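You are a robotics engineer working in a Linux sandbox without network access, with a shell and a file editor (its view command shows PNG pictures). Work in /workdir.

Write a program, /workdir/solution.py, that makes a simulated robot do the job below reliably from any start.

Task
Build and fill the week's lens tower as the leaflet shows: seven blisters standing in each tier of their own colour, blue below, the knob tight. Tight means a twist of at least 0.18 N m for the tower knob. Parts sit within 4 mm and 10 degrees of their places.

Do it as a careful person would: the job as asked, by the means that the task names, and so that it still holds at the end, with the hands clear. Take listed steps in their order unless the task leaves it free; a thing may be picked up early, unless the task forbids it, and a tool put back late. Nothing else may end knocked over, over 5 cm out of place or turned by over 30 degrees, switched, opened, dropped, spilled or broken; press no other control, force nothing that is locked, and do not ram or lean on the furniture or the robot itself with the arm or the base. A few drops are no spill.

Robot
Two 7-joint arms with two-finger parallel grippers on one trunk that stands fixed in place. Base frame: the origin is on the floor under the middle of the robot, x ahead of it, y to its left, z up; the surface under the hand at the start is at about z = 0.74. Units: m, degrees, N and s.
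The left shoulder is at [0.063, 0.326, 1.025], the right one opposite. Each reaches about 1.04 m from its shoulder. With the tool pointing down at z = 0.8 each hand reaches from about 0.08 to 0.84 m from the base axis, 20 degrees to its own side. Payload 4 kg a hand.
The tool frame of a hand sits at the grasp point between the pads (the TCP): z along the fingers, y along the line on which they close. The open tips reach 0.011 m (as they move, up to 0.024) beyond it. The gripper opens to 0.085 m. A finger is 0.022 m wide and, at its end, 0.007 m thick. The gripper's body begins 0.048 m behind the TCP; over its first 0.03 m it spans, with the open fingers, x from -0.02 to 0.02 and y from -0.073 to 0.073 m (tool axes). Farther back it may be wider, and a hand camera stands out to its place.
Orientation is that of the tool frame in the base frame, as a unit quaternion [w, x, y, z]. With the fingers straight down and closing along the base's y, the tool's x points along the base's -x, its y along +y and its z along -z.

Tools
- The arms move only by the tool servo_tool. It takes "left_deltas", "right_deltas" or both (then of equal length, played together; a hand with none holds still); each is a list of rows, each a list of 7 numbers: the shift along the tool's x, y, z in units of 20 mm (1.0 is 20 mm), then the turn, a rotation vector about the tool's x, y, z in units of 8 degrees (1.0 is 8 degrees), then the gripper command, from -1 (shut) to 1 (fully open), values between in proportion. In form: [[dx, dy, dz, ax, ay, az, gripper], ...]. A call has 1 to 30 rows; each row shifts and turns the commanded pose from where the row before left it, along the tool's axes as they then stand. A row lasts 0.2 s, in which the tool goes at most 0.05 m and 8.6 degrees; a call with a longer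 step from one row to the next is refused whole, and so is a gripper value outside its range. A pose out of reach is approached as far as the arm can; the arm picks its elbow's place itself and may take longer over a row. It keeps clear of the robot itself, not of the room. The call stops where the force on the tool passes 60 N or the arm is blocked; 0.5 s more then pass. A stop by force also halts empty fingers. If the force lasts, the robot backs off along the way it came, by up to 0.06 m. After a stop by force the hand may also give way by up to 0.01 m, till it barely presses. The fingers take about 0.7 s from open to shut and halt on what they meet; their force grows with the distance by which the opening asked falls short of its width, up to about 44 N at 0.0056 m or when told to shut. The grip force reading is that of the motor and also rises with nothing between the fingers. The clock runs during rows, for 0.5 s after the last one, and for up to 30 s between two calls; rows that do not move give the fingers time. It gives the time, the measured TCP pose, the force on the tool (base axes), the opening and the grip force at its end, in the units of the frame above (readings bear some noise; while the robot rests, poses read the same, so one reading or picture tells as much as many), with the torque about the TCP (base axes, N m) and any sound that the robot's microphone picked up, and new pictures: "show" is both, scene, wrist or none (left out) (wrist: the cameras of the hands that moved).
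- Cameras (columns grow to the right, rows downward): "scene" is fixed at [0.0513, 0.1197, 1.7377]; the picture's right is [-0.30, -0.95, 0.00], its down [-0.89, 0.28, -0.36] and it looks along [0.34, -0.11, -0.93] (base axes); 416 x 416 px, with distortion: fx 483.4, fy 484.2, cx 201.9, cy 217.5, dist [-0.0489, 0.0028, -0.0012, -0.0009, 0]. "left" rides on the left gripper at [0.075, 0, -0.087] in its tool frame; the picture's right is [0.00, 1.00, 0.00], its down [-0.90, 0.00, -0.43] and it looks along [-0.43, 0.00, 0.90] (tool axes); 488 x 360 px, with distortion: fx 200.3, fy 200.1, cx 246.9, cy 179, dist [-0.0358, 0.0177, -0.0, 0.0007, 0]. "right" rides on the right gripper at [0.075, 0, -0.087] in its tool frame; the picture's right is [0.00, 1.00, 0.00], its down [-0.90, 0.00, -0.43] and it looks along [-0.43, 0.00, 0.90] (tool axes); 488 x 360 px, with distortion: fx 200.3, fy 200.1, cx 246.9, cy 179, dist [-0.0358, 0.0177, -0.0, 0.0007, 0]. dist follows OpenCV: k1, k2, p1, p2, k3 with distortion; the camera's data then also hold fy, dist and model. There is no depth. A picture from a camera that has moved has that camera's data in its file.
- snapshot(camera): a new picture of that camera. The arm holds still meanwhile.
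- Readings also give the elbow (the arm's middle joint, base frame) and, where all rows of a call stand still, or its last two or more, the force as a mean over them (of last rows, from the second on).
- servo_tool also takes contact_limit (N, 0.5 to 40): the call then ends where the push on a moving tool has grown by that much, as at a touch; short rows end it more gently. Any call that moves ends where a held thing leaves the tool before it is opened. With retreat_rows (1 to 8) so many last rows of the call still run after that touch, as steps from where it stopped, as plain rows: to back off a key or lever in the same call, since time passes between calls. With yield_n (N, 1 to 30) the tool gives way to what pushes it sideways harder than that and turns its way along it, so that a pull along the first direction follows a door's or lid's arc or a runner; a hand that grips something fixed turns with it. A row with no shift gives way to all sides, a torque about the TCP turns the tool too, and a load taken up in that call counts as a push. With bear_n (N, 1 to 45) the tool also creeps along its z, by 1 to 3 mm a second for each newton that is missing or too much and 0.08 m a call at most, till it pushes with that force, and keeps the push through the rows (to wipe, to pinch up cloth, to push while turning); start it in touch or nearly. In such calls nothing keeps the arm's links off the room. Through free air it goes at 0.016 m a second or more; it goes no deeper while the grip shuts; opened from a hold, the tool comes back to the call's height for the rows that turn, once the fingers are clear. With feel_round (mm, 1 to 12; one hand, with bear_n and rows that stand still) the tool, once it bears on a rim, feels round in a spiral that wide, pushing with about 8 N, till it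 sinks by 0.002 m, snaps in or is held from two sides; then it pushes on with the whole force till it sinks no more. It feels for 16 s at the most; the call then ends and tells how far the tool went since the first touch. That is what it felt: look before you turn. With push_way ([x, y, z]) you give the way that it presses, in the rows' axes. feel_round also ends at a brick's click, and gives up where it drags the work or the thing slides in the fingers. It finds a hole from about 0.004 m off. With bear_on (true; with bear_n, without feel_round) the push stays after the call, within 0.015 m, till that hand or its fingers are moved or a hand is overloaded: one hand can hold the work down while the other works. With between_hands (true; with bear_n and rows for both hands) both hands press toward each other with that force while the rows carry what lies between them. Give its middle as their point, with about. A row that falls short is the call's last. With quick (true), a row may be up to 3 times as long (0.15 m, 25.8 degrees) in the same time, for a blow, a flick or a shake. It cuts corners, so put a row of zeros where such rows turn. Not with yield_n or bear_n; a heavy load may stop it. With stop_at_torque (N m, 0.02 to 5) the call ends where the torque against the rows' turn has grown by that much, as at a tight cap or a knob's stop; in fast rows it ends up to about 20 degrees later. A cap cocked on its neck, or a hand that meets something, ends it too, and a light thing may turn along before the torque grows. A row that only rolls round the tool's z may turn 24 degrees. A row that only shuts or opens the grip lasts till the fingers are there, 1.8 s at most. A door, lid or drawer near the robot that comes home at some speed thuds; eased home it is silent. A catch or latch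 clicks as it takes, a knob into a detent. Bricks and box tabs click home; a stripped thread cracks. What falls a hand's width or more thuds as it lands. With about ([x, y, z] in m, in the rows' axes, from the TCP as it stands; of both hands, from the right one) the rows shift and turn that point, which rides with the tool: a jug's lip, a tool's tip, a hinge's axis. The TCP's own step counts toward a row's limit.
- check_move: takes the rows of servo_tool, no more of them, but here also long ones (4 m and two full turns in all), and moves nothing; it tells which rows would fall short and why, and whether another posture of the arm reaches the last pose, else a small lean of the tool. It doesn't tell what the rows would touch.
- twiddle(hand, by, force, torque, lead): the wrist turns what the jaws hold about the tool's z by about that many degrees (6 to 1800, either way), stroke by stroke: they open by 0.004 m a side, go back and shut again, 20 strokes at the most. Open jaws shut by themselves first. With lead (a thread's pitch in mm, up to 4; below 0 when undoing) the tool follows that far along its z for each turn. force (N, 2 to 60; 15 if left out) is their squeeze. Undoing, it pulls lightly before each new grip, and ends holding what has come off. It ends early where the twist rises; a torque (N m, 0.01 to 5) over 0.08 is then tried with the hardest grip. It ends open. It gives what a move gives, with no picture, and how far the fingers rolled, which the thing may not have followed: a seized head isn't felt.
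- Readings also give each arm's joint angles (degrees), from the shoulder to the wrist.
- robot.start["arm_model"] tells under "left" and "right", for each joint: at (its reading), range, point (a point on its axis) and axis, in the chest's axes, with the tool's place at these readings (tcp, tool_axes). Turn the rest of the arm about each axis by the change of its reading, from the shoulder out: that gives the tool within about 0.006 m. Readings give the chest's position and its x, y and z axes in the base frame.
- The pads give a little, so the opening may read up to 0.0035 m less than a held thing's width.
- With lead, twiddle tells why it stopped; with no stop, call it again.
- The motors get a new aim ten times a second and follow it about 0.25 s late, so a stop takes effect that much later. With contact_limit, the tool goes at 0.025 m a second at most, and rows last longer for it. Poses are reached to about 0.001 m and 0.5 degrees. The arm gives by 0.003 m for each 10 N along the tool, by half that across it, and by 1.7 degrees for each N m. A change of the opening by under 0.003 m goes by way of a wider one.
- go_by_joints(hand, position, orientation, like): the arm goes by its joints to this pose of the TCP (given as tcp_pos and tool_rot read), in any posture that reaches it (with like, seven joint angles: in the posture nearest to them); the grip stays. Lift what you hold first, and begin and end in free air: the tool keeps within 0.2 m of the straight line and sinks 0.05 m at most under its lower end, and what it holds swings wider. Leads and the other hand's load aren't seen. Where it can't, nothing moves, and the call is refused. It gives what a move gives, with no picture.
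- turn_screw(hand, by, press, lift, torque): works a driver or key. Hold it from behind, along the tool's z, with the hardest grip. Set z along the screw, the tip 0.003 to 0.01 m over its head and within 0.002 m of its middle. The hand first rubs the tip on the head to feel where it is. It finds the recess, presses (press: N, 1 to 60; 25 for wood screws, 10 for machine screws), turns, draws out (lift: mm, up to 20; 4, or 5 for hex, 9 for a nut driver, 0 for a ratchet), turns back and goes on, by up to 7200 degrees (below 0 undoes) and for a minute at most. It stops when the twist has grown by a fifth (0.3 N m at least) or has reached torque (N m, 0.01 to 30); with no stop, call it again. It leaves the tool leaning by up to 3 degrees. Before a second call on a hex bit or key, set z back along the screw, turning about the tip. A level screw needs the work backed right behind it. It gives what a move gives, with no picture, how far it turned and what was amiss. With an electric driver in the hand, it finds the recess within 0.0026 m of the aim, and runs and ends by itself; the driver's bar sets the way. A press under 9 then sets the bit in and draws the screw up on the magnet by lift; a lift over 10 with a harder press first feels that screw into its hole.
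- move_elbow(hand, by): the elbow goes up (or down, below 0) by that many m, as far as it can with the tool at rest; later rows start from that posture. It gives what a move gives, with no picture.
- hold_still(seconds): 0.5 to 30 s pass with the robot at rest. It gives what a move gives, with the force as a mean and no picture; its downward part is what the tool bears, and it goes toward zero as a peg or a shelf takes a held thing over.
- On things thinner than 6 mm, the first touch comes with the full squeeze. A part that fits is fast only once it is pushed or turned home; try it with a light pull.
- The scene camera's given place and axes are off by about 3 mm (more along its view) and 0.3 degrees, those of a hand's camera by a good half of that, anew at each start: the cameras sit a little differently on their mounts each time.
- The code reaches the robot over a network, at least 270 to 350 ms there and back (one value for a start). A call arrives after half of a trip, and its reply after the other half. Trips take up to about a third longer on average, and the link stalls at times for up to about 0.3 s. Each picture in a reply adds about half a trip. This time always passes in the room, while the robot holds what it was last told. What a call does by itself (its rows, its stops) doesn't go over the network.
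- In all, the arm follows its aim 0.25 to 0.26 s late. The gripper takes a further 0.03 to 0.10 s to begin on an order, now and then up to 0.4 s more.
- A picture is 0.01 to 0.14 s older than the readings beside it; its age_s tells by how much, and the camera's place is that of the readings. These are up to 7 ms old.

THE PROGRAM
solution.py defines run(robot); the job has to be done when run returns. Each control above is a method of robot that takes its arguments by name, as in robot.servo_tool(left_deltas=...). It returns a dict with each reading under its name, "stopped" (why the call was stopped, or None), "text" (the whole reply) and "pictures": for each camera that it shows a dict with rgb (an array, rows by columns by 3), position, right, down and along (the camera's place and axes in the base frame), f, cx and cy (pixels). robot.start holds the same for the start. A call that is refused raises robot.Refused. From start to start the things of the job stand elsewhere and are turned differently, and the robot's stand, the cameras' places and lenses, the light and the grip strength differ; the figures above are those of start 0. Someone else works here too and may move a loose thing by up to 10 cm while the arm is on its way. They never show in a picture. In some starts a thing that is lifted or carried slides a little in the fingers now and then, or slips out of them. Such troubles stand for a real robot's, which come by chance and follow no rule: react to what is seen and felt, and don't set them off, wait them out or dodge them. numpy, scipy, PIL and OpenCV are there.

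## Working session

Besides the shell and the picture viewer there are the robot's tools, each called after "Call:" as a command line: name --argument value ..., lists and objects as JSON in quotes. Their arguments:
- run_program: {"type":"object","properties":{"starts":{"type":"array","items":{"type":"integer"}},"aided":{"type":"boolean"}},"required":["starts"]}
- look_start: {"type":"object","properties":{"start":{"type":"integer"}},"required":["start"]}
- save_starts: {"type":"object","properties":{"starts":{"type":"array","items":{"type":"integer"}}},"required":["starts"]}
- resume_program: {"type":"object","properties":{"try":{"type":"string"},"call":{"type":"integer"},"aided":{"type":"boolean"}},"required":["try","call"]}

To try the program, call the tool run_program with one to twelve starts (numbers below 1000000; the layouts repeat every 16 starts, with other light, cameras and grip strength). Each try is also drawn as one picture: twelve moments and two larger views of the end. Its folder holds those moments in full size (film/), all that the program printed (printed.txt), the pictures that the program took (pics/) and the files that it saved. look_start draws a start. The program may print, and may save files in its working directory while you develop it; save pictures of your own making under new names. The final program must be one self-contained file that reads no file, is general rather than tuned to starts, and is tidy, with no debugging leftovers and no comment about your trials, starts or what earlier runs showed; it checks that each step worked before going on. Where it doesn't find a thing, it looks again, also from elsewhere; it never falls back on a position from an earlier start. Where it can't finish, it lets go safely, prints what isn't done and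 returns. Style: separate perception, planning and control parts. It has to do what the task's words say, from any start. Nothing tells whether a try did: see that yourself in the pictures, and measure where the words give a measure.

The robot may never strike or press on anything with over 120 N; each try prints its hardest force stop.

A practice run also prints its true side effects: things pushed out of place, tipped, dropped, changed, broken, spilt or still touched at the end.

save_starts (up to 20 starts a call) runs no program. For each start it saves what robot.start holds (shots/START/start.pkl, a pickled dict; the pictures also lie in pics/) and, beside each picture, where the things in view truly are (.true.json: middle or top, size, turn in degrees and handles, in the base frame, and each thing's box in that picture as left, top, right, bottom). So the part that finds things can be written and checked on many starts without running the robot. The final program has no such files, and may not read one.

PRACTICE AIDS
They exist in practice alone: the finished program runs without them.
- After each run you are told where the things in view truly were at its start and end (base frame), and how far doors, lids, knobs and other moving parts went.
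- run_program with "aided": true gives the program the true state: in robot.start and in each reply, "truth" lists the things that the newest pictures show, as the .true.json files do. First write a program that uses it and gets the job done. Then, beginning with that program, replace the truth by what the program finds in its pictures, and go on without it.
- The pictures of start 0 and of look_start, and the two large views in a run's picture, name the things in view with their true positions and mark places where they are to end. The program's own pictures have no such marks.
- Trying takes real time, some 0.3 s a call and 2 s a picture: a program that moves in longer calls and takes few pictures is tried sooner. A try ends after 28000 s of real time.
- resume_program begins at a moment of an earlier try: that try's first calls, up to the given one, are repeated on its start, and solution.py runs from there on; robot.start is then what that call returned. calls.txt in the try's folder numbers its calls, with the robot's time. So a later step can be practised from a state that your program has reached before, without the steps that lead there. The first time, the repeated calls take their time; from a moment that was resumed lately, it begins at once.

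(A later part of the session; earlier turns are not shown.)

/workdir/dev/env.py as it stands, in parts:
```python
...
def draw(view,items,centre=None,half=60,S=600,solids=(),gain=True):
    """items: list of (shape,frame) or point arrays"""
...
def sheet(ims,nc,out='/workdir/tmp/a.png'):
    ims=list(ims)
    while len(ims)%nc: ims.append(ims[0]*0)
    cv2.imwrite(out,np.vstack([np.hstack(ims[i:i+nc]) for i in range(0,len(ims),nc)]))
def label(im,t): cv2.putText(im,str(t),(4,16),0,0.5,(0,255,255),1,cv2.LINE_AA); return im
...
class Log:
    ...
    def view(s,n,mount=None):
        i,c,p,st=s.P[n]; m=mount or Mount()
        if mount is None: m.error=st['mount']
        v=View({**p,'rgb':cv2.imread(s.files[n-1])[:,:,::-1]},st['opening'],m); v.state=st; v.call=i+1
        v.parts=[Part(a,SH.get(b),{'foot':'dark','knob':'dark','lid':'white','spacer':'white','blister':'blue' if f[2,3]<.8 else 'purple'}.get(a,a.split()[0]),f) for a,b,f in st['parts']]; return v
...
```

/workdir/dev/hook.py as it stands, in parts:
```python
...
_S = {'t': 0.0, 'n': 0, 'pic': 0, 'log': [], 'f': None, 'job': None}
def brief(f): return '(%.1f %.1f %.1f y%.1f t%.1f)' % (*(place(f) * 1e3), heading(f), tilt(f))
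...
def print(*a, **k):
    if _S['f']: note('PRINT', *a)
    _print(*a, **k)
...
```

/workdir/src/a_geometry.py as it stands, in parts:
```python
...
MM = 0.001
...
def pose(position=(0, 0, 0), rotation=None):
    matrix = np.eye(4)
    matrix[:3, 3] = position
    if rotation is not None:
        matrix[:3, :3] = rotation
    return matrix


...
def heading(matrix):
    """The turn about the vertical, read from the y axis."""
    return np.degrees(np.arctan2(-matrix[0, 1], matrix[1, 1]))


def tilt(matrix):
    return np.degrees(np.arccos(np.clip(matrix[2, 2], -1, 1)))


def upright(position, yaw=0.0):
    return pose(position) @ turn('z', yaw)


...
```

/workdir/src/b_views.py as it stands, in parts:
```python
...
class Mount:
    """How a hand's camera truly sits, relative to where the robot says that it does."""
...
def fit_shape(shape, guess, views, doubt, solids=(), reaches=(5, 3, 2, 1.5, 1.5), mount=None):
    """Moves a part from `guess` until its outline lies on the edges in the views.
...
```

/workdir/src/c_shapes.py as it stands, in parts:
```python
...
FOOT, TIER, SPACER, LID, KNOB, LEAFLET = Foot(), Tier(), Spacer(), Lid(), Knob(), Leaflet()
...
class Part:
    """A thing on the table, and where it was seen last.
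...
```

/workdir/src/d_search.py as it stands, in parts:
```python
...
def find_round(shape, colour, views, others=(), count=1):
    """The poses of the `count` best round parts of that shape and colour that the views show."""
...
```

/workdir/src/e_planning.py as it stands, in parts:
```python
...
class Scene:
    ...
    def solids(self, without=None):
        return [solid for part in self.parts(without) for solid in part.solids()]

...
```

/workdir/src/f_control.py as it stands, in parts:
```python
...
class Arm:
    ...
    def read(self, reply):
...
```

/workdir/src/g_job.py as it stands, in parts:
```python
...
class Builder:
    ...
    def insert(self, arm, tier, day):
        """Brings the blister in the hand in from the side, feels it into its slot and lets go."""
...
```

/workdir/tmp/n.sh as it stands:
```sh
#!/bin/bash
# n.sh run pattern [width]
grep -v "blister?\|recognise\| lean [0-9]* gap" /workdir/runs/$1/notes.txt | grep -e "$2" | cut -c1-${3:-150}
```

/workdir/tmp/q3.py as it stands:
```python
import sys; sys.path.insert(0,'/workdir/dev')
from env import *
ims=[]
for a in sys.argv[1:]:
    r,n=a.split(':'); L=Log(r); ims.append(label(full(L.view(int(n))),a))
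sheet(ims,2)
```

```bash
cd /workdir; cat > tmp/r1.py <<'E'
import sys; sys.path.insert(0,'/workdir/dev')
from env import *
L=Log('025_start7')
for z0,sz in ((0.740,MM),(0.748,MM),(0.740,8*MM),(0.748,8*MM),(0.748,1e-5)):
    m=Mount(); V=[L.view(n,m) for n in (5,6,7,8)]
    f=fit_shape(TIER,upright((.4952,-.1173,z0),25.8),V,(5*MM,5*MM,sz,1e-3,1e-3,5),(),(5,4,3,2,1.5,1.5),m)
    print(z0,sz,brief(f.pose),f.shares,m.error[:3]*1e3,np.degrees(m.error[3:]))
m=Mount(); V=[L.view(n,m) for n in (3,4)]
for z0 in (.74,.748):
    f=fit_shape(TIER,upright((.4952,-.1173,z0),25.8),V,(4*MM,4*MM,8*MM,3,3,5),(),(4,3,2,1.5)); print(brief(f.pose),f.shares)
E
python tmp/r1.py; grep -h "mount" runs/02[2-5]*/notes.txt | cut -c1-140 | awk '{$1="";$2="";$3="";$4="";print}' | sort -u | head -80
```

```text
0.74 0.001 (496.1 -117.8 742.9 y25.8 t0.0) [np.float64(0.9930313588850174), np.float64(0.9721254355400697), np.float64(1.0), np.float64(0.9965156794425087)] [ 0.96 -0.78  0.45] [-0.24 -0.09 -0.03]
0.748 0.001 (496.0 -117.7 745.4 y25.8 t0.0) [np.float64(0.9860627177700348), np.float64(0.9721254355400697), np.float64(1.0), np.float64(0.9965156794425087)] [ 1.07  0.6  -1.68] [-0.14 -0.12 -0.02]
0.74 0.008 (496.0 -117.8 744.3 y25.8 t0.0) [np.float64(0.9895470383275261), np.float64(0.975609756097561), np.float64(1.0), np.float64(0.9965156794425087)] [ 1.01 -0.03 -0.72] [-0.19 -0.11 -0.03]
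0.748 0.008 (496.0 -117.8 744.3 y25.8 t0.0) [np.float64(0.9895470383275261), np.float64(0.975609756097561), np.float64(1.0), np.float64(0.9965156794425087)] [ 1.02  0.   -0.77] [-0.19 -0.11 -0.03]
0.748 1e-05 (496.0 -117.7 748.0 y25.8 t0.0) [np.float64(0.9790940766550522), np.float64(0.9721254355400697), np.float64(0.9895470383275261), np.float64(0.9895470383275261)] [ 1.2   2.13 -3.96] [-0.01 -0.16 -0.02]
(494.8 -118.2 743.9 y25.8 t0.4) [np.float64(0.9710144927536232), np.float64(0.9736842105263158)]
(494.8 -118.2 743.9 y25.8 t0.4) [np.float64(0.9710144927536232), np.float64(0.9736842105263158)]
    left [ 0.6 2. -0.5] [-0.1 0. 0. ] [1. 1. 1. 1.] (494.4 218.1 747.3 y25.7 t0.0)
    left [ 1.2 -0.8 -2. ] [-0.1 -0.1 -0.2] [1. 1. 1. 1.] (594.8 -55.9 764.0 y25.5 t0.0)
    left [ 1.3 -2.1 -1.7] [-0.4 -0.1 -0. ] [1. 1. 1. 1.] (596.4 116.7 747.1 y25.6 t0.0)
    left [-0.1 0.7 -0.6] [-0.3 -0.1 0. ] [1. 1. 1. 0.9] (571.9 51.6 764.0 y25.0 t0.0)
    left [-0.6 1.5 -1.3] [-0.2 0.1 -0.1] [1. 1. 1. 1.] (596.6 218.8 749.1 y26.0 t0.0)
    left [-0.9 -0.2 1.9] [-0.3 0.1 0. ] [1. 1. 1. 1.] (493.2 256.1 745.8 y26.9 t0.0)
    left [-1.3 1.1 -0.3] [-0.2 0.1 0. ] [1. 1. 1. 0.9] (469.8 49.4 764.0 y-25.6 t0.0)
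    mount left [ 0.1 -0.3 0.6] [-0.3 -0.1 0. ] [1. 1. 1. 1.] (554.4 215.4 746.3 y1.4 t0.0)
    mount left [ 0.1 0.7 -0.2] [-0.2 0.1 0. ] [1. 1. 1. 1.] (470.5 49.8 764.0 y-25.9 t0.0)
    mount left [ 0.3 -1.4 0.3] [-0.2 0.3 0. ] [1. 1. 1. 1.] (547.1 167.6 747.3 y25.8 t0.0)
    mount left [ 0.3 0.9 -0.3] [-0.3 0. 0. ] [1. 1. 1. 1.] (482.0 235.3 748.3 y31.7 t0.0)
    mount left [ 0.3 2.1 -0.8] [-0.1 0.1 0. ] [1. 1. 1. 1.] (494.4 218.1 747.6 y25.7 t0.0)
    mount left [ 0.4 0.5 -0.3] [-0.1 0. 0. ] [0.9 0.9 1. 0.9] (455.3 -37.5 764.0 y16.0 t0.0)
    mount left [ 0.5 2.2 -1.3] [-0.2 0.1 0. ] [0.9 0.9 1. 0.8] (469.5 49.7 764.0 y-25.3 t0.0)
    mount left [ 0.6 -0.8 -0. ] [-0.1 0.2 0. ] [1. 1. 1. 1.] (547.1 167.7 748.0 y25.7 t0.0)
    mount left [ 0.8 -0.6 -0.5] [-0.1 0.1 0. ] [0.9 0.9 1. 1. ] (522.4 -0.9 764.0 y-25.3 t0.0)
    mount left [ 0.9 1.6 -0.3] [-0.3 0.1 0. ] [1. 1. 1. 1.] (509.7 227.7 748.3 y45.6 t0.0)
    mount left [ 1. 1.1 -0.1] [-0.4 0.1 0.1] [0.9 1. 1. 1. ] (469.9 51.5 764.0 y-25.1 t0.0)
    mount left [ 1. 1.5 -0.6] [-0.3 -0.1 0. ] [1. 1. 1. 1.] (494.4 218.1 747.2 y25.7 t0.0)
    mount left [ 2.6 0.6 -1.1] [-0.2 0.2 0.1] [1. 1. 1. 1.] (517.7 166.5 745.4 y44.2 t0.0)
    mount left [ 2.7 2. -2.6] [-0.1 0.2 0. ] [1. 1. 1. 1.] (517.7 166.4 747.3 y44.2 t0.0)
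    mount left [-0. 0.5 0.4] [-0. -0. -0.] [1. 1. 1. 1.] (521.7 51.3 764.0 y-26.0 t0.0)
    mount left [-0. 0.7 -0.8] [-0.2 -0. 0. ] [1. 1. 1. 1.] (520.2 49.6 764.0 y-24.7 t0.0)
    mount left [-0.2 -0.1 -1.3] [-0.1 -0.1 -0. ] [1. 1. 1. 1.] (495.2 267.4 747.4 y41.5 t0.0)
    mount left [-0.4 -0.4 -2. ] [-0.2 -0. 0. ] [0.9 1. 1. 1. ] (470.3 50.2 764.0 y-25.0 t0.0)
    mount left [-0.5 0.2 1.2] [-0. 0.1 0. ] [1. 1. 1. 1.] (560.1 228.2 747.2 y7.4 t0.0)
    mount left [-0.5 0.6 0.7] [-0.2 -0.1 0. ] [1. 1. 1. 1.] (493.2 256.2 747.0 y26.8 t0.0)
    mount left [-0.5 0.9 -0.5] [-0.3 0. 0. ] [1. 1. 1. 1.] (571.3 50.4 764.0 y-26.3 t0.0)
    mount left [-0.6 0.3 0.3] [-0.4 0.1 0. ] [1. 1. 1. 1.] (596.7 218.9 747.3 y25.9 t0.0)
    mount left [-0.7 0.7 -0.1] [-0.1 0. 0. ] [1. 1. 1. 1.] (496.8 267.3 747.8 y25.7 t0.0)
    mount left [-0.7 0.9 -0.6] [-0.1 0. 0. ] [0.9 1. 1. 0.9] (471.8 98.5 764.0 y-25.6 t0.0)
    mount left [-0.9 -0. -2.1] [-0.2 0.1 0. ] [1. 1. 1. 1.] (495.0 267.4 748.3 y41.5 t0.0)
    mount left [-0.9 -0.2 0.8] [-0.1 0.3 0.1] [1. 1. 1. 1.] (495.0 119.0 747.1 y25.7 t0.0)
    mount left [-1. 1.5 -0.3] [-0.1 0. 0. ] [0.9 1. 1. 1. ] (469.6 49.2 764.0 y-24.5 t0.0)
    mount left [-1.1 -0.8 -3.4] [-0.1 -0.1 -0. ] [1. 1. 1. 0.9] (470.1 49.1 764.0 y-25.7 t0.0)
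    mount left [-1.1 0.1 1.1] [-0.3 0.1 0.1] [1. 1. 1. 1.] (493.1 256.3 746.7 y26.9 t0.0)
    mount left [-1.5 -2.4 -1.6] [-0.3 -0. 0. ] [1. 1. 1. 1.] (494.7 217.5 746.0 y25.6 t0.0)
    mount left [-1.6 0. 1.2] [-0.2 -0.1 0. ] [1. 1. 1. 1.] (568.3 183.1 747.3 y3.9 t0.0)
    mount left [-1.8 -0.6 -2.4] [0. 0.1 0.1] [1. 1. 1. 1.] (494.5 217.4 747.4 y25.6 t0.0)
    mount left [-1.8 0.7 0.7] [-0.1 -0. 0. ] [1. 1. 1. 1.] (568.3 183.2 747.9 y3.9 t0.0)
    mount left [-2.3 0.8 0.3] [-0.1 0.1 0. ] [0.9 1. 1. 1. ] (531.9 -0.2 764.0 y-25.5 t0.0)
    mount left [1.2 0.7 0.8] [-0.4 0. 0. ] [1. 1. 1. 1.] (509.7 227.6 747.1 y45.6 t0.0)
    mount right [ 0.1 0.9 -2.2] [0.1 0.2 0.1] [0.9 0.9 1. 1. ] (473.6 -131.3 747.3 y20.6 t0.0)
    mount right [ 0.2 -1.1 1.2] [-0.1 0.2 0. ] [1. 1. 1. 1.] (548.1 -249.7 746.8 y26.0 t0.0)
    mount right [ 0.2 0.7 -0.3] [ 0.1 0.2 -0. ] [1. 1. 1. 1.] (521.0 -0.4 764.0 y-25.3 t0.0)
    mount right [ 0.3 0.6 -1. ] [ 0.1 0.1 -0. ] [1. 0.9 1. 1. ] (520.5 50.4 764.0 y-24.7 t0.0)
    mount right [ 0.3 2.3 -3.6] [0.3 0.2 0.1] [1. 0.9 1. 1. ] (471.0 49.1 764.0 y-25.4 t0.0)
    mount right [ 0.4 2.4 -4.3] [-0. -0. 0.] [1. 1. 1. 1.] (470.9 51.0 764.0 y-25.2 t0.0)
    mount right [ 0.6 -0.1 -0.6] [-0.2 -0. -0. ] [1. 1. 1. 1.] (495.8 -117.7 744.3 y25.9 t0.0)
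    mount right [ 0.6 -0.5 0.7] [0. 0. 0.] [1. 1. 1. 1.] (545.7 -117.8 747.0 y25.8 t0.0)
    mount right [ 0.8 0.9 -1.8] [0.1 0. 0. ] [0.9 0.9 0.9 0.9] (473.5 -131.5 747.2 y20.5 t0.0)
    mount right [ 0.8 1. -6.4] [0.2 0.1 0. ] [1. 1. 1. 1.] (471.4 50.4 764.0 y-25.9 t0.0)
    mount right [ 0.9 -2.7 -2.3] [-0.2 0.1 0. ] [1. 1. 1. 1.] (496.1 -117.9 743.6 y25.7 t0.0)
    mount right [ 1. -0.8 0.5] [-0.2 -0.1 -0. ] [1. 1. 1. 1.] (496.1 -117.8 742.9 y25.8 t0.0)
    mount right [ 1.2 -1.8 1.9] [-0.2 -0.1 -0. ] [1. 1. 1. 1.] (548.1 -249.7 745.9 y26.0 t0.0)
    mount right [ 1.7 2. -1.5] [-0. 0.2 0. ] [1. 1. 1. 1.] (496.2 -167.5 746.8 y25.8 t0.0)
    mount right [ 1.7 2.2 -1.2] [0. 0.3 0. ] [1. 1. 1. 1.] (496.2 -167.5 746.5 y25.8 t0.0)
    mount right [ 3.1 0.6 -0.1] [-0.2 -0.2 0. ] [1. 1. 1. 1.] (456.0 -38.0 764.0 y15.9 t0.0)
    mount right [-0.1 0.9 0.4] [-0.2 0.1 0. ] [1. 1. 1. 1.] (495.6 -117.9 747.4 y25.8 t0.0)
    mount right [-0.1 1.7 -0.3] [-0.1 0.1 0.1] [1. 1. 1. 1.] (469.9 50.3 764.0 y-24.6 t0.0)
    mount right [-0.2 0.4 2.8] [-0.2 0.1 0. ] [1. 1. 1. 1.] (545.8 -117.8 747.3 y25.8 t0.0)
    mount right [-0.2 1.8 2. ] [0. 0.1 0.1] [1. 1. 1. 1.] (521.3 50.2 764.0 y-25.9 t0.0)
    mount right [-0.3 -0.3 0.4] [-0.2 0.1 0. ] [1. 1. 1. 0.9] (596.2 -359.1 741.9 y9.2 t4.6)
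    mount right [-0.3 2.4 -1.9] [0.1 0.1 0. ] [1. 1. 1. 1.] (530.8 0.4 764.0 y-25.3 t0.0)
    mount right [-0.5 0.4 -0.1] [-0.1 0.2 0. ] [1. 1. 1. 0.9] (596.2 -359.0 742.7 y9.2 t4.7)
    mount right [-0.7 -1.4 1.7] [-0.2 0.2 0.1] [1. 1. 1. 1.] (596.2 -117.7 748.2 y25.7 t0.0)
    mount right [-0.7 0.7 -1.6] [-0.1 0.2 0. ] [1. 1. 1. 1.] (495.6 -117.7 746.6 y25.8 t0.0)
    mount right [-0.7 2.6 -3.4] [0.1 0.2 0. ] [1. 0.9 1. 1. ] (470.6 49.8 764.0 y-25.3 t0.0)
    mount right [-0.9 -1. 1.1] [-0.1 0.2 0.1] [1. 1. 1. 1.] (570.8 49.9 764.0 y-26.5 t0.0)
    mount right [-1. -1. 1.2] [-0.2 0.3 0.1] [1. 1. 1. 1.] (495.7 -117.7 743.2 y25.8 t0.0)
    mount right [-1.5 0.6 -3.6] [0.2 0.1 0. ] [1. 1. 1. 1.] (470.8 98.9 764.0 y-25.4 t0.0)
    mount right [-1.7 -0.2 -2.3] [-0.1 -0.1 0. ] [1. 1. 1. 1.] (471.2 49.7 764.0 y-24.9 t0.0)
    mount right [-1.9 -1. -1.5] [0. 0.2 0.1] [1. 1. 1. 1.] (495.8 -68.3 746.3 y25.6 t0.0)
    mount right [-2. -0.4 -1.8] [-0.1 0. 0. ] [1. 1. 1. 1.] (495.9 -118.0 748.1 y25.8 t0.0)
    mount right [-2. -1.9 -1.4] [-0.4 0. 0. ] [1. 1. 1. 1.] (496.0 -118.1 747.3 y25.8 t0.0)
    mount right [0.4 0.9 0.7] [-0.2 -0. 0. ] [1. 1. 1. 1.] (495.6 -118.0 747.2 y25.8 t0.0)
    mount right [2. 0.3 0.6] [-0.2 0.1 0. ] [1. 1. 1. 1.] (496.1 -217.3 747.7 y25.6 t0.0)
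    right [ 0.1 2.1 -0.8] [0. 0. 0.] [1. 0.9 1. 1. ] (470.0 50.2 764.0 y-25.8 t0.0)
    right [-0. 0.8 0.5] [-0.2 0.1 0. ] [1. 1. 1. 1.] (495.6 -118.0 747.3 y25.8 t0.0)
    right [-0. 1.5 -4.8] [-0.1 0.1 0.1] [1. 1. 1. 1.] (594.3 -54.5 764.0 y25.3 t0.0)
```

```bash
cd /workdir; tmp/n.sh 025_start0 "find again\|grip\|closed\|PRINT\|TOPPLED\|FETCHED\|put" 170 | head -50; tmp/n.sh 025_start1 "find again\|grip\|closed\|PRINT\|TOPPLED\|FETCHED\|put\|fallen" 170 | head -24;
```

```text
[54 112 p14 w3] grip knob right rank 0 w 32 lean 45 (555.4 -268.9 777.9 y-75.0 t135.0)
[58 120 p14 w3] closed 31.5 [ 0.4 -0.2  0.1] [-0.3  0.2  0.5]
[63 133 p14 w4] put down knob False (535.4 -253.0 763.7 y-120.0 t90.0) True [ 1.7  0.9 -0.4] [ 0.2 -0.3  0. ]
[65 136 p14 w4] TOPPLED knob
[74 155 p17 w5] find again knob [ 540. -245.  763.] 3 ('(546.3 -235.8 763.5 y60.3 t90.3)', False)
[77 174 p17 w5] grip knob right rank 0 w 32 lean 45 (531.1 -261.6 773.4 y-119.8 t134.7)
[83 184 p17 w5] closed 31.6 [-0.3 -0.2 -0.3] [ 0.7 -0.4 -0.4]
[84 186 p17 w5] FETCHED knob
[89 201 p18 w5] put down knob True (495.0 -245.0 748.0 y30.0 t0.0) True [0.8 0.9 0.8] [0.2 0.2 0.5]
[103 247 p21 w6] find again knob [ 495. -245.  763.] 3 ('(495.3 -244.2 748.0 y0.0 t0.0)', True)
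[109 258 p23 w7] grip knob right rank 0 w 32 lean 45 (508.9 -249.5 781.1 y-29.3 t123.1)
[113 267 p23 w7] closed 31.0 [ 0.1  1.  -0.9] [-0.7  0.4  0.5]
[118 281 p23 w7] put down knob False (442.0 -249.6 763.7 y-150.0 t90.0) True [ 0.9  1.3 -0.2] [-0.6  0.7  0.3]
[120 285 p23 w7] TOPPLED knob
[129 306 p26 w8] find again knob [ 450. -245.  763.] 3 ('(434.8 -251.9 763.8 y-144.5 t93.2)', False)
[132 325 p26 w8] grip knob right rank 0 w 32 lean 45 (458.9 -233.3 772.1 y36.3 t131.6)
[136 333 p26 w8] closed 32.1 [0.7 1.6 2.7] [-0.1  0.5  1.1]
[137 335 p26 w8] FETCHED knob
[142 351 p27 w8] put down knob True (540.0 -245.0 748.0 y-120.0 t0.0) True [-0.4  0.7  0.4] [-0.2 -1.1  0.5]
[153 372 p30 w9] find again knob [ 540. -245.  763.] 3 ('(539.4 -244.0 748.0 y-0.0 t0.0)', True)
[156 380 p30 w9] PRINT The tower is built and filled, and the knob is tight.
[52 101 p14 w3] grip knob right rank 0 w 32 lean 45 (360.7 -294.5 767.1 y-77.4 t108.6)
[56 110 p14 w3] closed 31.7 [ 0.1 -1.3  0.4] [-0.1  0.1 -0.1]
[61 124 p14 w4] put down knob False (285.0 -44.3 763.7 y-90.0 t90.0) True [1.  1.5 0.9] [-0.4 -0.5  0.7]
[63 127 p14 w4] TOPPLED knob
[73 149 p17 w5] fallen? 1.00 share 0.00 (131.5 39.7 754.1 y155.9 t9.4) (131.5 39.7 754.1 y155.9 t9.1)
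[73 149 p17 w5] fallen? 1.00 share 0.00 (146.2 18.6 771.6 y-23.3 t171.2) (143.7 17.2 753.3 y156.7 t8.6)
[73 149 p17 w5] fallen? 1.00 share 0.00 (149.2 4.3 763.0 y77.3 t173.2) (147.7 2.5 744.7 y-102.7 t6.7)
[73 149 p17 w5] find again knob [285. -35. 763.] 3 None
[82 181 p20 w6] fallen? 0.77 share 0.04 (153.5 -168.7 742.9 y-128.9 t11.6) (154.8 -168.2 741.5 y-129.8 t19.1)
[82 181 p20 w6] fallen? 0.79 share 0.04 (153.3 -167.9 743.8 y44.6 t13.6) (153.6 -168.0 742.0 y43.8 t20.9)
[82 181 p20 w6] fallen? 0.95 share 0.02 (153.4 -158.2 751.2 y100.6 t13.0) (153.7 -157.8 750.9 y101.1 t11.4)
[82 181 p20 w6] find again knob [285. -35. 763.] 3 None
[91 211 p23 w6] fallen? 0.35 share 0.45 (285.0 -33.0 750.8 y0.1 t25.2) (285.3 -34.0 752.0 y0.1 t25.3)
[91 211 p23 w6] fallen? 0.70 share 0.04 (192.8 -56.7 772.3 y12.8 t99.4) (173.9 -56.9 769.6 y-168.9 t81.7)
[91 211 p23 w6] fallen? 0.71 share 0.06 (182.0 -51.4 768.8 y-84.7 t29.6) (182.5 -51.8 766.5 y-80.9 t37.4)
[91 211 p23 w7] fallen? 0.67 share 0.05 (205.3 -142.2 774.2 y131.5 t103.5) (190.4 -148.6 768.8 y-46.6 t77.8)
[91 211 p23 w7] find again knob [ 330. -140.  763.] 3 None
[102 249 p26 w7] fallen? 0.20 share 0.41 (308.9 411.1 748.2 y0.2 t9.9) (308.8 412.0 748.1 y0.4 t11.8)
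[102 249 p26 w7] fallen? 0.10 share 0.30 (291.7 243.1 766.5 y109.6 t61.2) (294.6 261.4 774.5 y-67.1 t119.8)
[102 249 p26 w7] fallen? 0.13 share 0.31 (293.8 254.1 782.4 y-83.3 t117.6) (294.9 255.6 781.5 y-80.5 t122.8)
[102 249 p26 w8] fallen? -0.03 share 0.18 (378.8 226.5 773.3 y-99.3 t106.8) (379.6 226.9 772.6 y-101.8 t106.5)
[102 249 p26 w8] find again knob [330. 140. 763.] 3 None
[113 289 p29 w8] fallen? -0.05 share 0.58 (283.8 -31.0 745.5 y0.0 t24.2) (284.4 -30.6 744.3 y0.0 t24.3)
[113 289 p29 w8] fallen? -0.03 share 0.35 (479.3 -262.1 755.1 y-9.3 t76.6) (463.0 -259.5 759.6 y174.7 t97.9)
```

```bash
cd /workdir; cat > tmp/r2.py <<'E'
import sys; sys.path.insert(0,'/workdir/dev')
from env import *
_S['echo']=False
Mount.DOUBT[2]=3.5*MM
for d in sorted(glob.glob('/workdir/runs/02[2-5]_*')):
    try: L=Log(d)
    except Exception as e: continue
    ms={'left':Mount(),'right':Mount()}
    V=[L.view(n,ms[L.P[n][1]]) for n in (1,2,3,4)]
    fs=find_round(FOOT,'dark',V)
    if not fs: print(d,'no foot'); continue
    foot=Part('foot',FOOT,'dark',fs[0]); out=[]
    tiers=[find_round(TIER,c,V,[foot]) for c in ('blue','purple')]
    for k,name in enumerate(('left','right')):
        own=V[2*k:2*k+2]; t=tiers[k]
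        def z():
            if not t: return 0
            return fit_shape(TIER,t[0],own,(4*MM,4*MM,9*MM,1,1,5),foot.solids(),(4,3,2,1.5)).pose[2,3]*1e3
        z0=z()
        f=fit_shape(FOOT,foot.pose,own,(4*MM,4*MM,1e-5,1e-3,1e-3,1e-3),mount=ms[name])
        out.append('%s z %.1f -> %.1f %s %.2f'%(name,z0,z(),np.round(ms[name].error[:3]*1e3,1),min(f.shares)))
    print(d[-12:],*out,sep=' | ')
E
python tmp/r2.py
```

```text
Traceback (most recent call last):
  File "/workdir/tmp/r2.py", line 3, in <module>
    _S['echo']=False
    ^^
NameError: name '_S' is not defined
```

```bash
cd /workdir; sed -i "s/^from env import \*/from env import *; import env/; s/^_S\[/env._S[/" tmp/r2.py; python tmp/r2.py; python tmp/q3.py 025_start1:15 025_start1:16 025_start0:15 025_start0:16
```

```text
s/022_start0 | left z 746.8 -> 746.6 [-0.1 -0.1  0.2] 0.88 | right z 746.3 -> 747.8 [-0.2  0.3 -1.4] 0.88
/022_start11 | left z 746.1 -> 749.2 [-0.1 -0.1 -3.4] 0.88 | right z 740.8 -> 745.5 [-0.2  0.2 -4.5] 0.82
s/022_start4 | left z 745.5 -> 746.5 [ 0.   0.1 -1.4] 0.65 | right z 744.0 -> 748.6 [-0.3  0.3 -5. ] 0.82
s/022_start8 | left z 746.0 -> 746.8 [ 0.  -0.1 -0.1] 0.81 | right z 749.4 -> 749.1 [ 0.1 -0.3  0.8] 0.77
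s/023_start0 | left z 746.8 -> 746.8 [-0.  -0.1  0.1] 0.90 | right z 746.6 -> 747.9 [-0.2  0.3 -1.3] 0.86
s/023_start4 | left z 745.4 -> 746.5 [ 0.1  0.1 -1.2] 0.65 | right z 744.5 -> 749.1 [-0.2  0.3 -4.9] 0.72
s/023_start8 | left z 746.6 -> 747.4 [ 0.  -0.  -0.2] 0.81 | right z 749.7 -> 749.1 [ 0.  -0.4  1.3] 0.81
s/023_start9 | left z 747.8 -> 748.7 [-0.1  0.2 -0.6] 0.69 | right z 747.7 -> 747.8 [-0.  -0.1  0.1] 0.91
s/024_start1 | left z 745.4 -> 747.4 [ 0.2  0.2 -2.1] 0.91 | right z 744.4 -> 749.5 [ 0.4  0.8 -4.9] 0.74
/024_start10 | left z 747.5 -> 747.8 [ 0.   0.  -0.4] 0.89 | right z 742.4 -> 748.1 [-0.2  0.3 -6.2] 0.86
/024_start12 | left z 746.3 -> 747.8 [ 0.1 -0.1 -0.8] 0.93 | right z 747.9 -> 748.5 [ 0.  -0.  -0.8] 0.69
/024_start13 | left z 747.8 -> 747.6 [-0.  -0.1  0.1] 0.84 | right z 748.4 -> 748.0 [-0.1  0.3  0.6] 0.87
/024_start15 | left z 746.9 -> 744.9 [-0.2 -0.5  2.2] 0.53 | right z 745.0 -> 747.9 [-0.4  0.1 -2.8] 0.94
s/024_start2 | left z 748.6 -> 748.5 [-0.3 -0.1 -0.2] 0.78 | right z 741.9 -> 744.4 [-0.4  0.4 -3.2] 0.81
s/024_start3 | left z 744.0 -> 748.1 [ 0.2  0.5 -4.5] 0.81 | right z 745.1 -> 749.1 [-0.1  0.5 -4.2] 0.87
s/024_start5 | left z 747.7 -> 748.3 [ 0.1  0.  -0.4] 0.73 | right z 747.4 -> 747.2 [-0.3  0.   0.5] 0.89
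s/024_start6 | left z 746.6 -> 748.0 [ 0.1  0.1 -1.5] 0.94 | right z 746.3 -> 747.1 [-0.1  0.2 -0.8] 0.87
s/024_start7 | left z 746.7 -> 746.6 [-0.  -0.1  0.1] 0.90 | right z 743.2 -> 747.4 [-0.3  0.3 -4.4] 0.96
s/025_start0 | left z 746.7 -> 746.8 [-0. -0.  0.] 0.87 | right z 746.8 -> 747.9 [-0.2  0.2 -0.9] 0.87
s/025_start1 | left z 745.5 -> 747.4 [ 0.2  0.2 -2.1] 0.93 | right z 744.2 -> 749.2 [ 0.4  0.8 -4.9] 0.79
s/025_start2 | left z 747.7 -> 748.3 [-0.3 -0.  -0.9] 0.78 | right z 742.3 -> 744.4 [-0.4  0.4 -2.8] 0.84
s/025_start3 | left z 744.3 -> 747.9 [-0.1  0.5 -4. ] 0.78 | right z 744.8 -> 749.2 [-0.3  0.6 -4.7] 0.87
s/025_start4 | left z 745.4 -> 746.3 [ 0.   0.1 -1. ] 0.62 | right z 743.8 -> 748.6 [-0.2  0.4 -5.2] 0.83
s/025_start5 | left z 748.1 -> 748.4 [ 0.3 -0.1 -0.4] 0.73 | right z 747.7 -> 747.3 [-0.1 -0.   0.5] 0.85
s/025_start6 | left z 746.3 -> 748.0 [ 0.2  0.2 -1.8] 0.94 | right z 746.0 -> 747.2 [-0.1  0.2 -1.2] 0.85
s/025_start7 | left z 746.7 -> 747.0 [ 0.  -0.  -0.2] 0.88 | right z 743.9 -> 747.4 [-0.4  0.2 -3.6] 0.93
```

View /workdir/tmp/a.png

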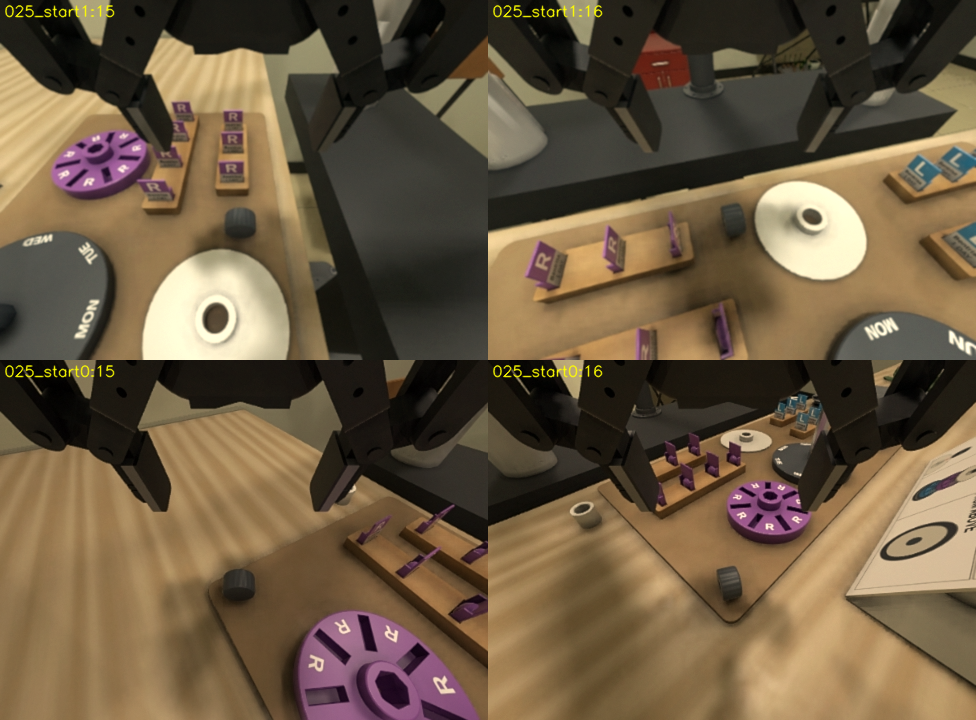

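```bash
cd /workdir; cat > tmp/r3.py <<'E'
import sys; sys.path.insert(0,'/workdir/dev')
from env import *; import env, re
env._S['echo']=False
Mount.DOUBT[2]=3.5*MM
for d in sorted(glob.glob('/workdir/runs/02[2-5]_*')):
    if '023' in d and '9' not in d[-1]: continue
    try: L=Log(d)
    except Exception as e: continue
    notes=open(d+'/notes.txt').read()
    cal=re.findall(r'p(\d+)(?: w\d+)?\] mount (\w+) .*\((\S+) (\S+) (\S+) y(\S+) t(\S+)\)',notes)
    ms={'left':Mount(),'right':Mount()}
    V=[L.view(n,ms[L.P[n][1]]) for n in (1,2,3,4)]
    foot=Part('foot',FOOT,'dark',find_round(FOOT,'dark',V)[0]); out=[]
    for p,name,x,y,z,yaw,t in cal[:2]:
        own=[L.view(n,ms[name]) for n in range(int(p)-3,int(p)+1)]
        T=upright((float(x)*MM,float(y)*MM,.744),float(yaw))
        def zz(): return fit_shape(TIER,T,own,(4*MM,4*MM,9*MM,3,3,5),foot.solids(),(5,4,3,2,1.5)).pose
        z0=zz()[2,3]
        sur=[v for v in V if v.mount is ms[name]]
        f=fit_shape(FOOT,foot.pose,sur+own,(4*MM,4*MM,1e-5,1e-3,1e-3,1e-3),mount=ms[name])
        z1=zz()
        e1=ms[name].error.copy()
        g=fit_shape(TIER,upright((*z1[:2,3],.748),heading(z1)),own,(4*MM,4*MM,1e-5,1e-3,1e-3,5),foot.solids(),mount=ms[name])
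        later=[c for c in re.findall(r'mount (\w+) \[(.*?)\].*\(\S+ \S+ (\S+) y',notes) if c[0]==name and c[2]=='764.0']
        out.append('%s z %.1f -> %.1f t%.1f %s %s %.2f %s'%(name[0],z0*1e3,z1[2,3]*1e3,tilt(z1),np.round(e1[:3]*1e3,1),np.round(ms[name].error[:3]*1e3,1),f.share,later[0][1] if later else ''))
    print(d[-11:],*out,sep=' | ')
E
python tmp/r3.py
```

```text
/022_start0 | r z 743.5 -> 747.5 t0.4 [ 0.7  0.9 -1.4] [ 0.   1.2 -0.1] 0.96  0.1  2.1 -0.8 | l z 743.5 -> 747.6 t0.1 [-1.3  1.2  0.2] [-1.   1.2 -0. ] 0.91 -1.3  1.1 -0.3
022_start11 | r z 742.0 -> 745.3 t6.5 [ 1.9  1.4 -4.4] [-0.3  2.8 -5.6] 0.93 -0.   1.5 -4.8 | l z 748.3 -> 748.4 t0.2 [ 1.2 -0.5 -2.9] [ 1.3 -1.5 -2.4] 0.96  1.2 -0.8 -2. 
/022_start4 | r z 744.0 -> 747.4 t0.2 [ 0.2  1.2 -3.5] [-0.9  1.4 -3. ] 0.91  | l z 741.2 -> 747.9 t0.1 [ 0.6  2.5 -1.1] [ 0.6  2.4 -1.1] 0.81 
/022_start8 | r z 750.0 -> 747.8 t0.4 [-0.3 -1.5  0.6] [-0.9 -1.7  1.6] 0.93 -0.4 -1.6  0.9 | l z 743.6 -> 748.3 t0.1 [-0.2  1.2 -0.9] [-0.6  0.8 -0.3] 0.94 -0.1  0.7 -0.6
/023_start9 | r z 745.8 -> 747.8 t0.1 [ 2.5  0.3 -0.4] [2.  0.5 0.3] 0.97  3.1  0.6 -0.1 | l z 746.5 -> 748.7 t0.1 [ 0.1  0.6 -1.2] [-1.   0.4  0.1] 0.82  0.4  0.5 -0.3
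/024_start1 | r z 746.8 -> 747.1 t1.0 [ 0.8  0.3 -5.2] [ 0.8  1.3 -2.5] 0.90  0.3  2.3 -3.6 | l z 748.4 -> 747.1 t0.2 [-1.3 -0.9 -2.9] [-1.8 -0.2 -3. ] 0.96 -1.1 -0.8 -3.4
024_start10 | r z 748.2 -> 747.4 t0.3 [ 1.2 -0.4 -7. ] [ 1.  -0.3 -6.3] 0.95  0.8  1.  -6.4 | l z 743.8 -> 748.5 t0.2 [ 0.4  1.6 -0.5] [ 0.3  0.6 -0. ] 0.96  0.1  0.7 -0.2
024_start12 | r z 748.5 -> 747.4 t0.4 [ 1.2 -0.5 -1.4] [ 0.6  0.1 -0.2] 0.88  0.3  0.6 -1.  | l z 744.1 -> 747.3 t0.2 [-0.6  0.6 -1.1] [ 0.   0.7 -0.9] 0.97 -0.   0.7 -0.8
024_start13 | r z 744.9 -> 747.5 t0.6 [0.2 0.6 0.8] [-0.2  0.8  2.2] 0.96 -0.2  1.8  2.  | l z 746.4 -> 747.5 t0.1 [-0.   0.3  0.2] [-0.5  0.7  0.5] 0.95 -0.   0.5  0.4
024_start15 | r z 748.5 -> 747.4 t0.3 [-0.5 -0.7 -4.4] [-1.8 -0.  -3.1] 0.97 -1.5  0.6 -3.6 | l z 744.7 -> 748.1 t0.3 [-0.5  1.4  0.4] [-0.7  0.8 -0.2] 0.82 -0.7  0.9 -0.6
/024_start2 | r z 740.7 -> 744.4 t4.6 [ 0.2  1.2 -3.1] [-0.1  3.  -4.5] 0.88 -0.3  2.4 -1.9 | l z 744.9 -> 748.0 t0.1 [-1.6  0.6  0.1] [-1.8  0.7  0.6] 0.91 -2.3  0.8  0.3
/024_start3 | r z 740.7 -> 747.4 t0.2 [ 3.2  2.8 -3.4] [ 1.7  3.  -2.6] 0.92  | l z 743.5 -> 748.4 t0.1 [ 3.1  3.1 -3.5] [ 2.5  2.3 -3.3] 0.76 
/024_start5 | r z 748.5 -> 748.1 t0.2 [ 1.4 -0.2 -0.5] [ 0.3 -0.4  0.1] 0.94  0.2  0.7 -0.3 | l z 747.8 -> 748.2 t0.1 [ 1.1 -0.8 -0.7] [ 0.3 -1.  -0.2] 0.87  0.8 -0.6 -0.5
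/024_start6 | r z 746.4 -> 747.7 t0.2 [-1.  -1.1 -3. ] [-2.  -1.4 -2.1] 0.92 -1.7 -0.2 -2.3 | l z 746.8 -> 747.5 t0.1 [-0.2  0.  -1.5] [-0.9 -0.2 -1.9] 0.96 -0.4 -0.4 -2. 
/024_start7 | r z 742.6 -> 746.9 t0.3 [ 0.9  1.1 -5.3] [ 0.7  2.  -3.9] 0.96  0.4  2.4 -4.3 | l z 740.2 -> 748.3 t0.1 [ 0.9  2.  -0.3] [ 1.1  1.3 -0.1] 0.97  1.   1.1 -0.1
/025_start0 | r z 743.5 -> 747.0 t0.8 [ 0.8  0.5 -1.3] [ 0.4  1.4 -0. ] 0.95  | l z 743.5 -> 748.1 t0.1 [-0.7  1.5 -0. ] [-0.5  1.3 -0.2] 0.93 
/025_start1 | r z 746.7 -> 747.0 t0.3 [ 1.   0.2 -5.4] [ 0.1  1.2 -2.8] 0.88  | l z 748.3 -> 747.5 t0.1 [-1.5 -0.7 -2.9] [-1.6 -1.3 -3.3] 0.95 
/025_start2 | r z 740.3 -> 744.4 t4.6 [ 0.2  1.4 -2.7] [-0.3  3.3 -4.2] 0.90  | l z 745.4 -> 748.3 t0.1 [-1.5  0.7 -0.1] [-1.6  0.5  0.5] 0.91 
/025_start3 | r z 741.7 -> 747.1 t0.4 [ 2.7  2.  -4. ] [ 1.7  2.7 -2.6] 0.90  | l z 742.8 -> 745.8 t1.1 [ 0.2  1.9 -3.1] [ 2.7  2.4 -3.2] 0.56 
/025_start4 | r z 743.9 -> 747.2 t0.4 [ 0.1  1.1 -3.7] [-1.   1.5 -3.1] 0.89  | l z 741.4 -> 747.9 t0.1 [ 0.5  2.4 -1.2] [ 0.3  2.4 -1.1] 0.80 
/025_start5 | r z 748.5 -> 748.0 t0.2 [ 1.2  0.  -0.7] [ 1.2 -0.5  0.1] 0.94  | l z 748.3 -> 748.7 t0.1 [ 1.3 -0.4 -0.6] [ 0.6 -0.8 -0. ] 0.87 
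/025_start6 | r z 746.5 -> 747.7 t0.4 [-1.1 -1.  -3.2] [-2.  -0.5 -1.7] 0.91  | l z 746.8 -> 748.1 t0.1 [-0.2  0.5 -1.9] [-0.2  0.3 -1.8] 0.96 
/025_start7 | r z 742.4 -> 746.3 t0.6 [ 1.4  1.  -5.1] [ 1.2  2.1 -4. ] 0.94  | l z 740.9 -> 748.4 t0.1 [ 0.9  1.8 -0.4] [ 0.9  1.4 -0.1] 0.96 
```

```bash
cd /workdir; cat > tmp/r4.py <<'E'
import sys; sys.path.insert(0,'/workdir/dev')
from env import *
ims=[]
for r,ns,c in (('025_start0',(15,16,17),(.541,-.244,.764)),('025_start0',(24,25,26),(.442,-.247,.764)),('025_start1',(15,16,17),(.285,-.035,.764)),('025_start0',(19,20,21),(.495,-.244,.757))):
    L=Log(r)
    for n in ns:
        v=L.view(n); ims.append(label(draw(v,[np.array([c])],half=24,S=300,gain=True),n))
        T=[t for t in L.L[v.call-1]['reply'].get('truth',[]) if 'knob' in t['name']]
        print(r,n,[{k:x for k,x in t.items() if k in('name','centre','yaw','tilt','top')} for t in T])
sheet(ims,3)
E
python tmp/r4.py
```

```text
025_start0 15 []
025_start0 16 []
025_start0 17 []
025_start0 24 []
025_start0 25 []
025_start0 26 []
025_start1 15 []
025_start1 16 []
025_start1 17 []
025_start0 19 []
025_start0 20 []
025_start0 21 []
```

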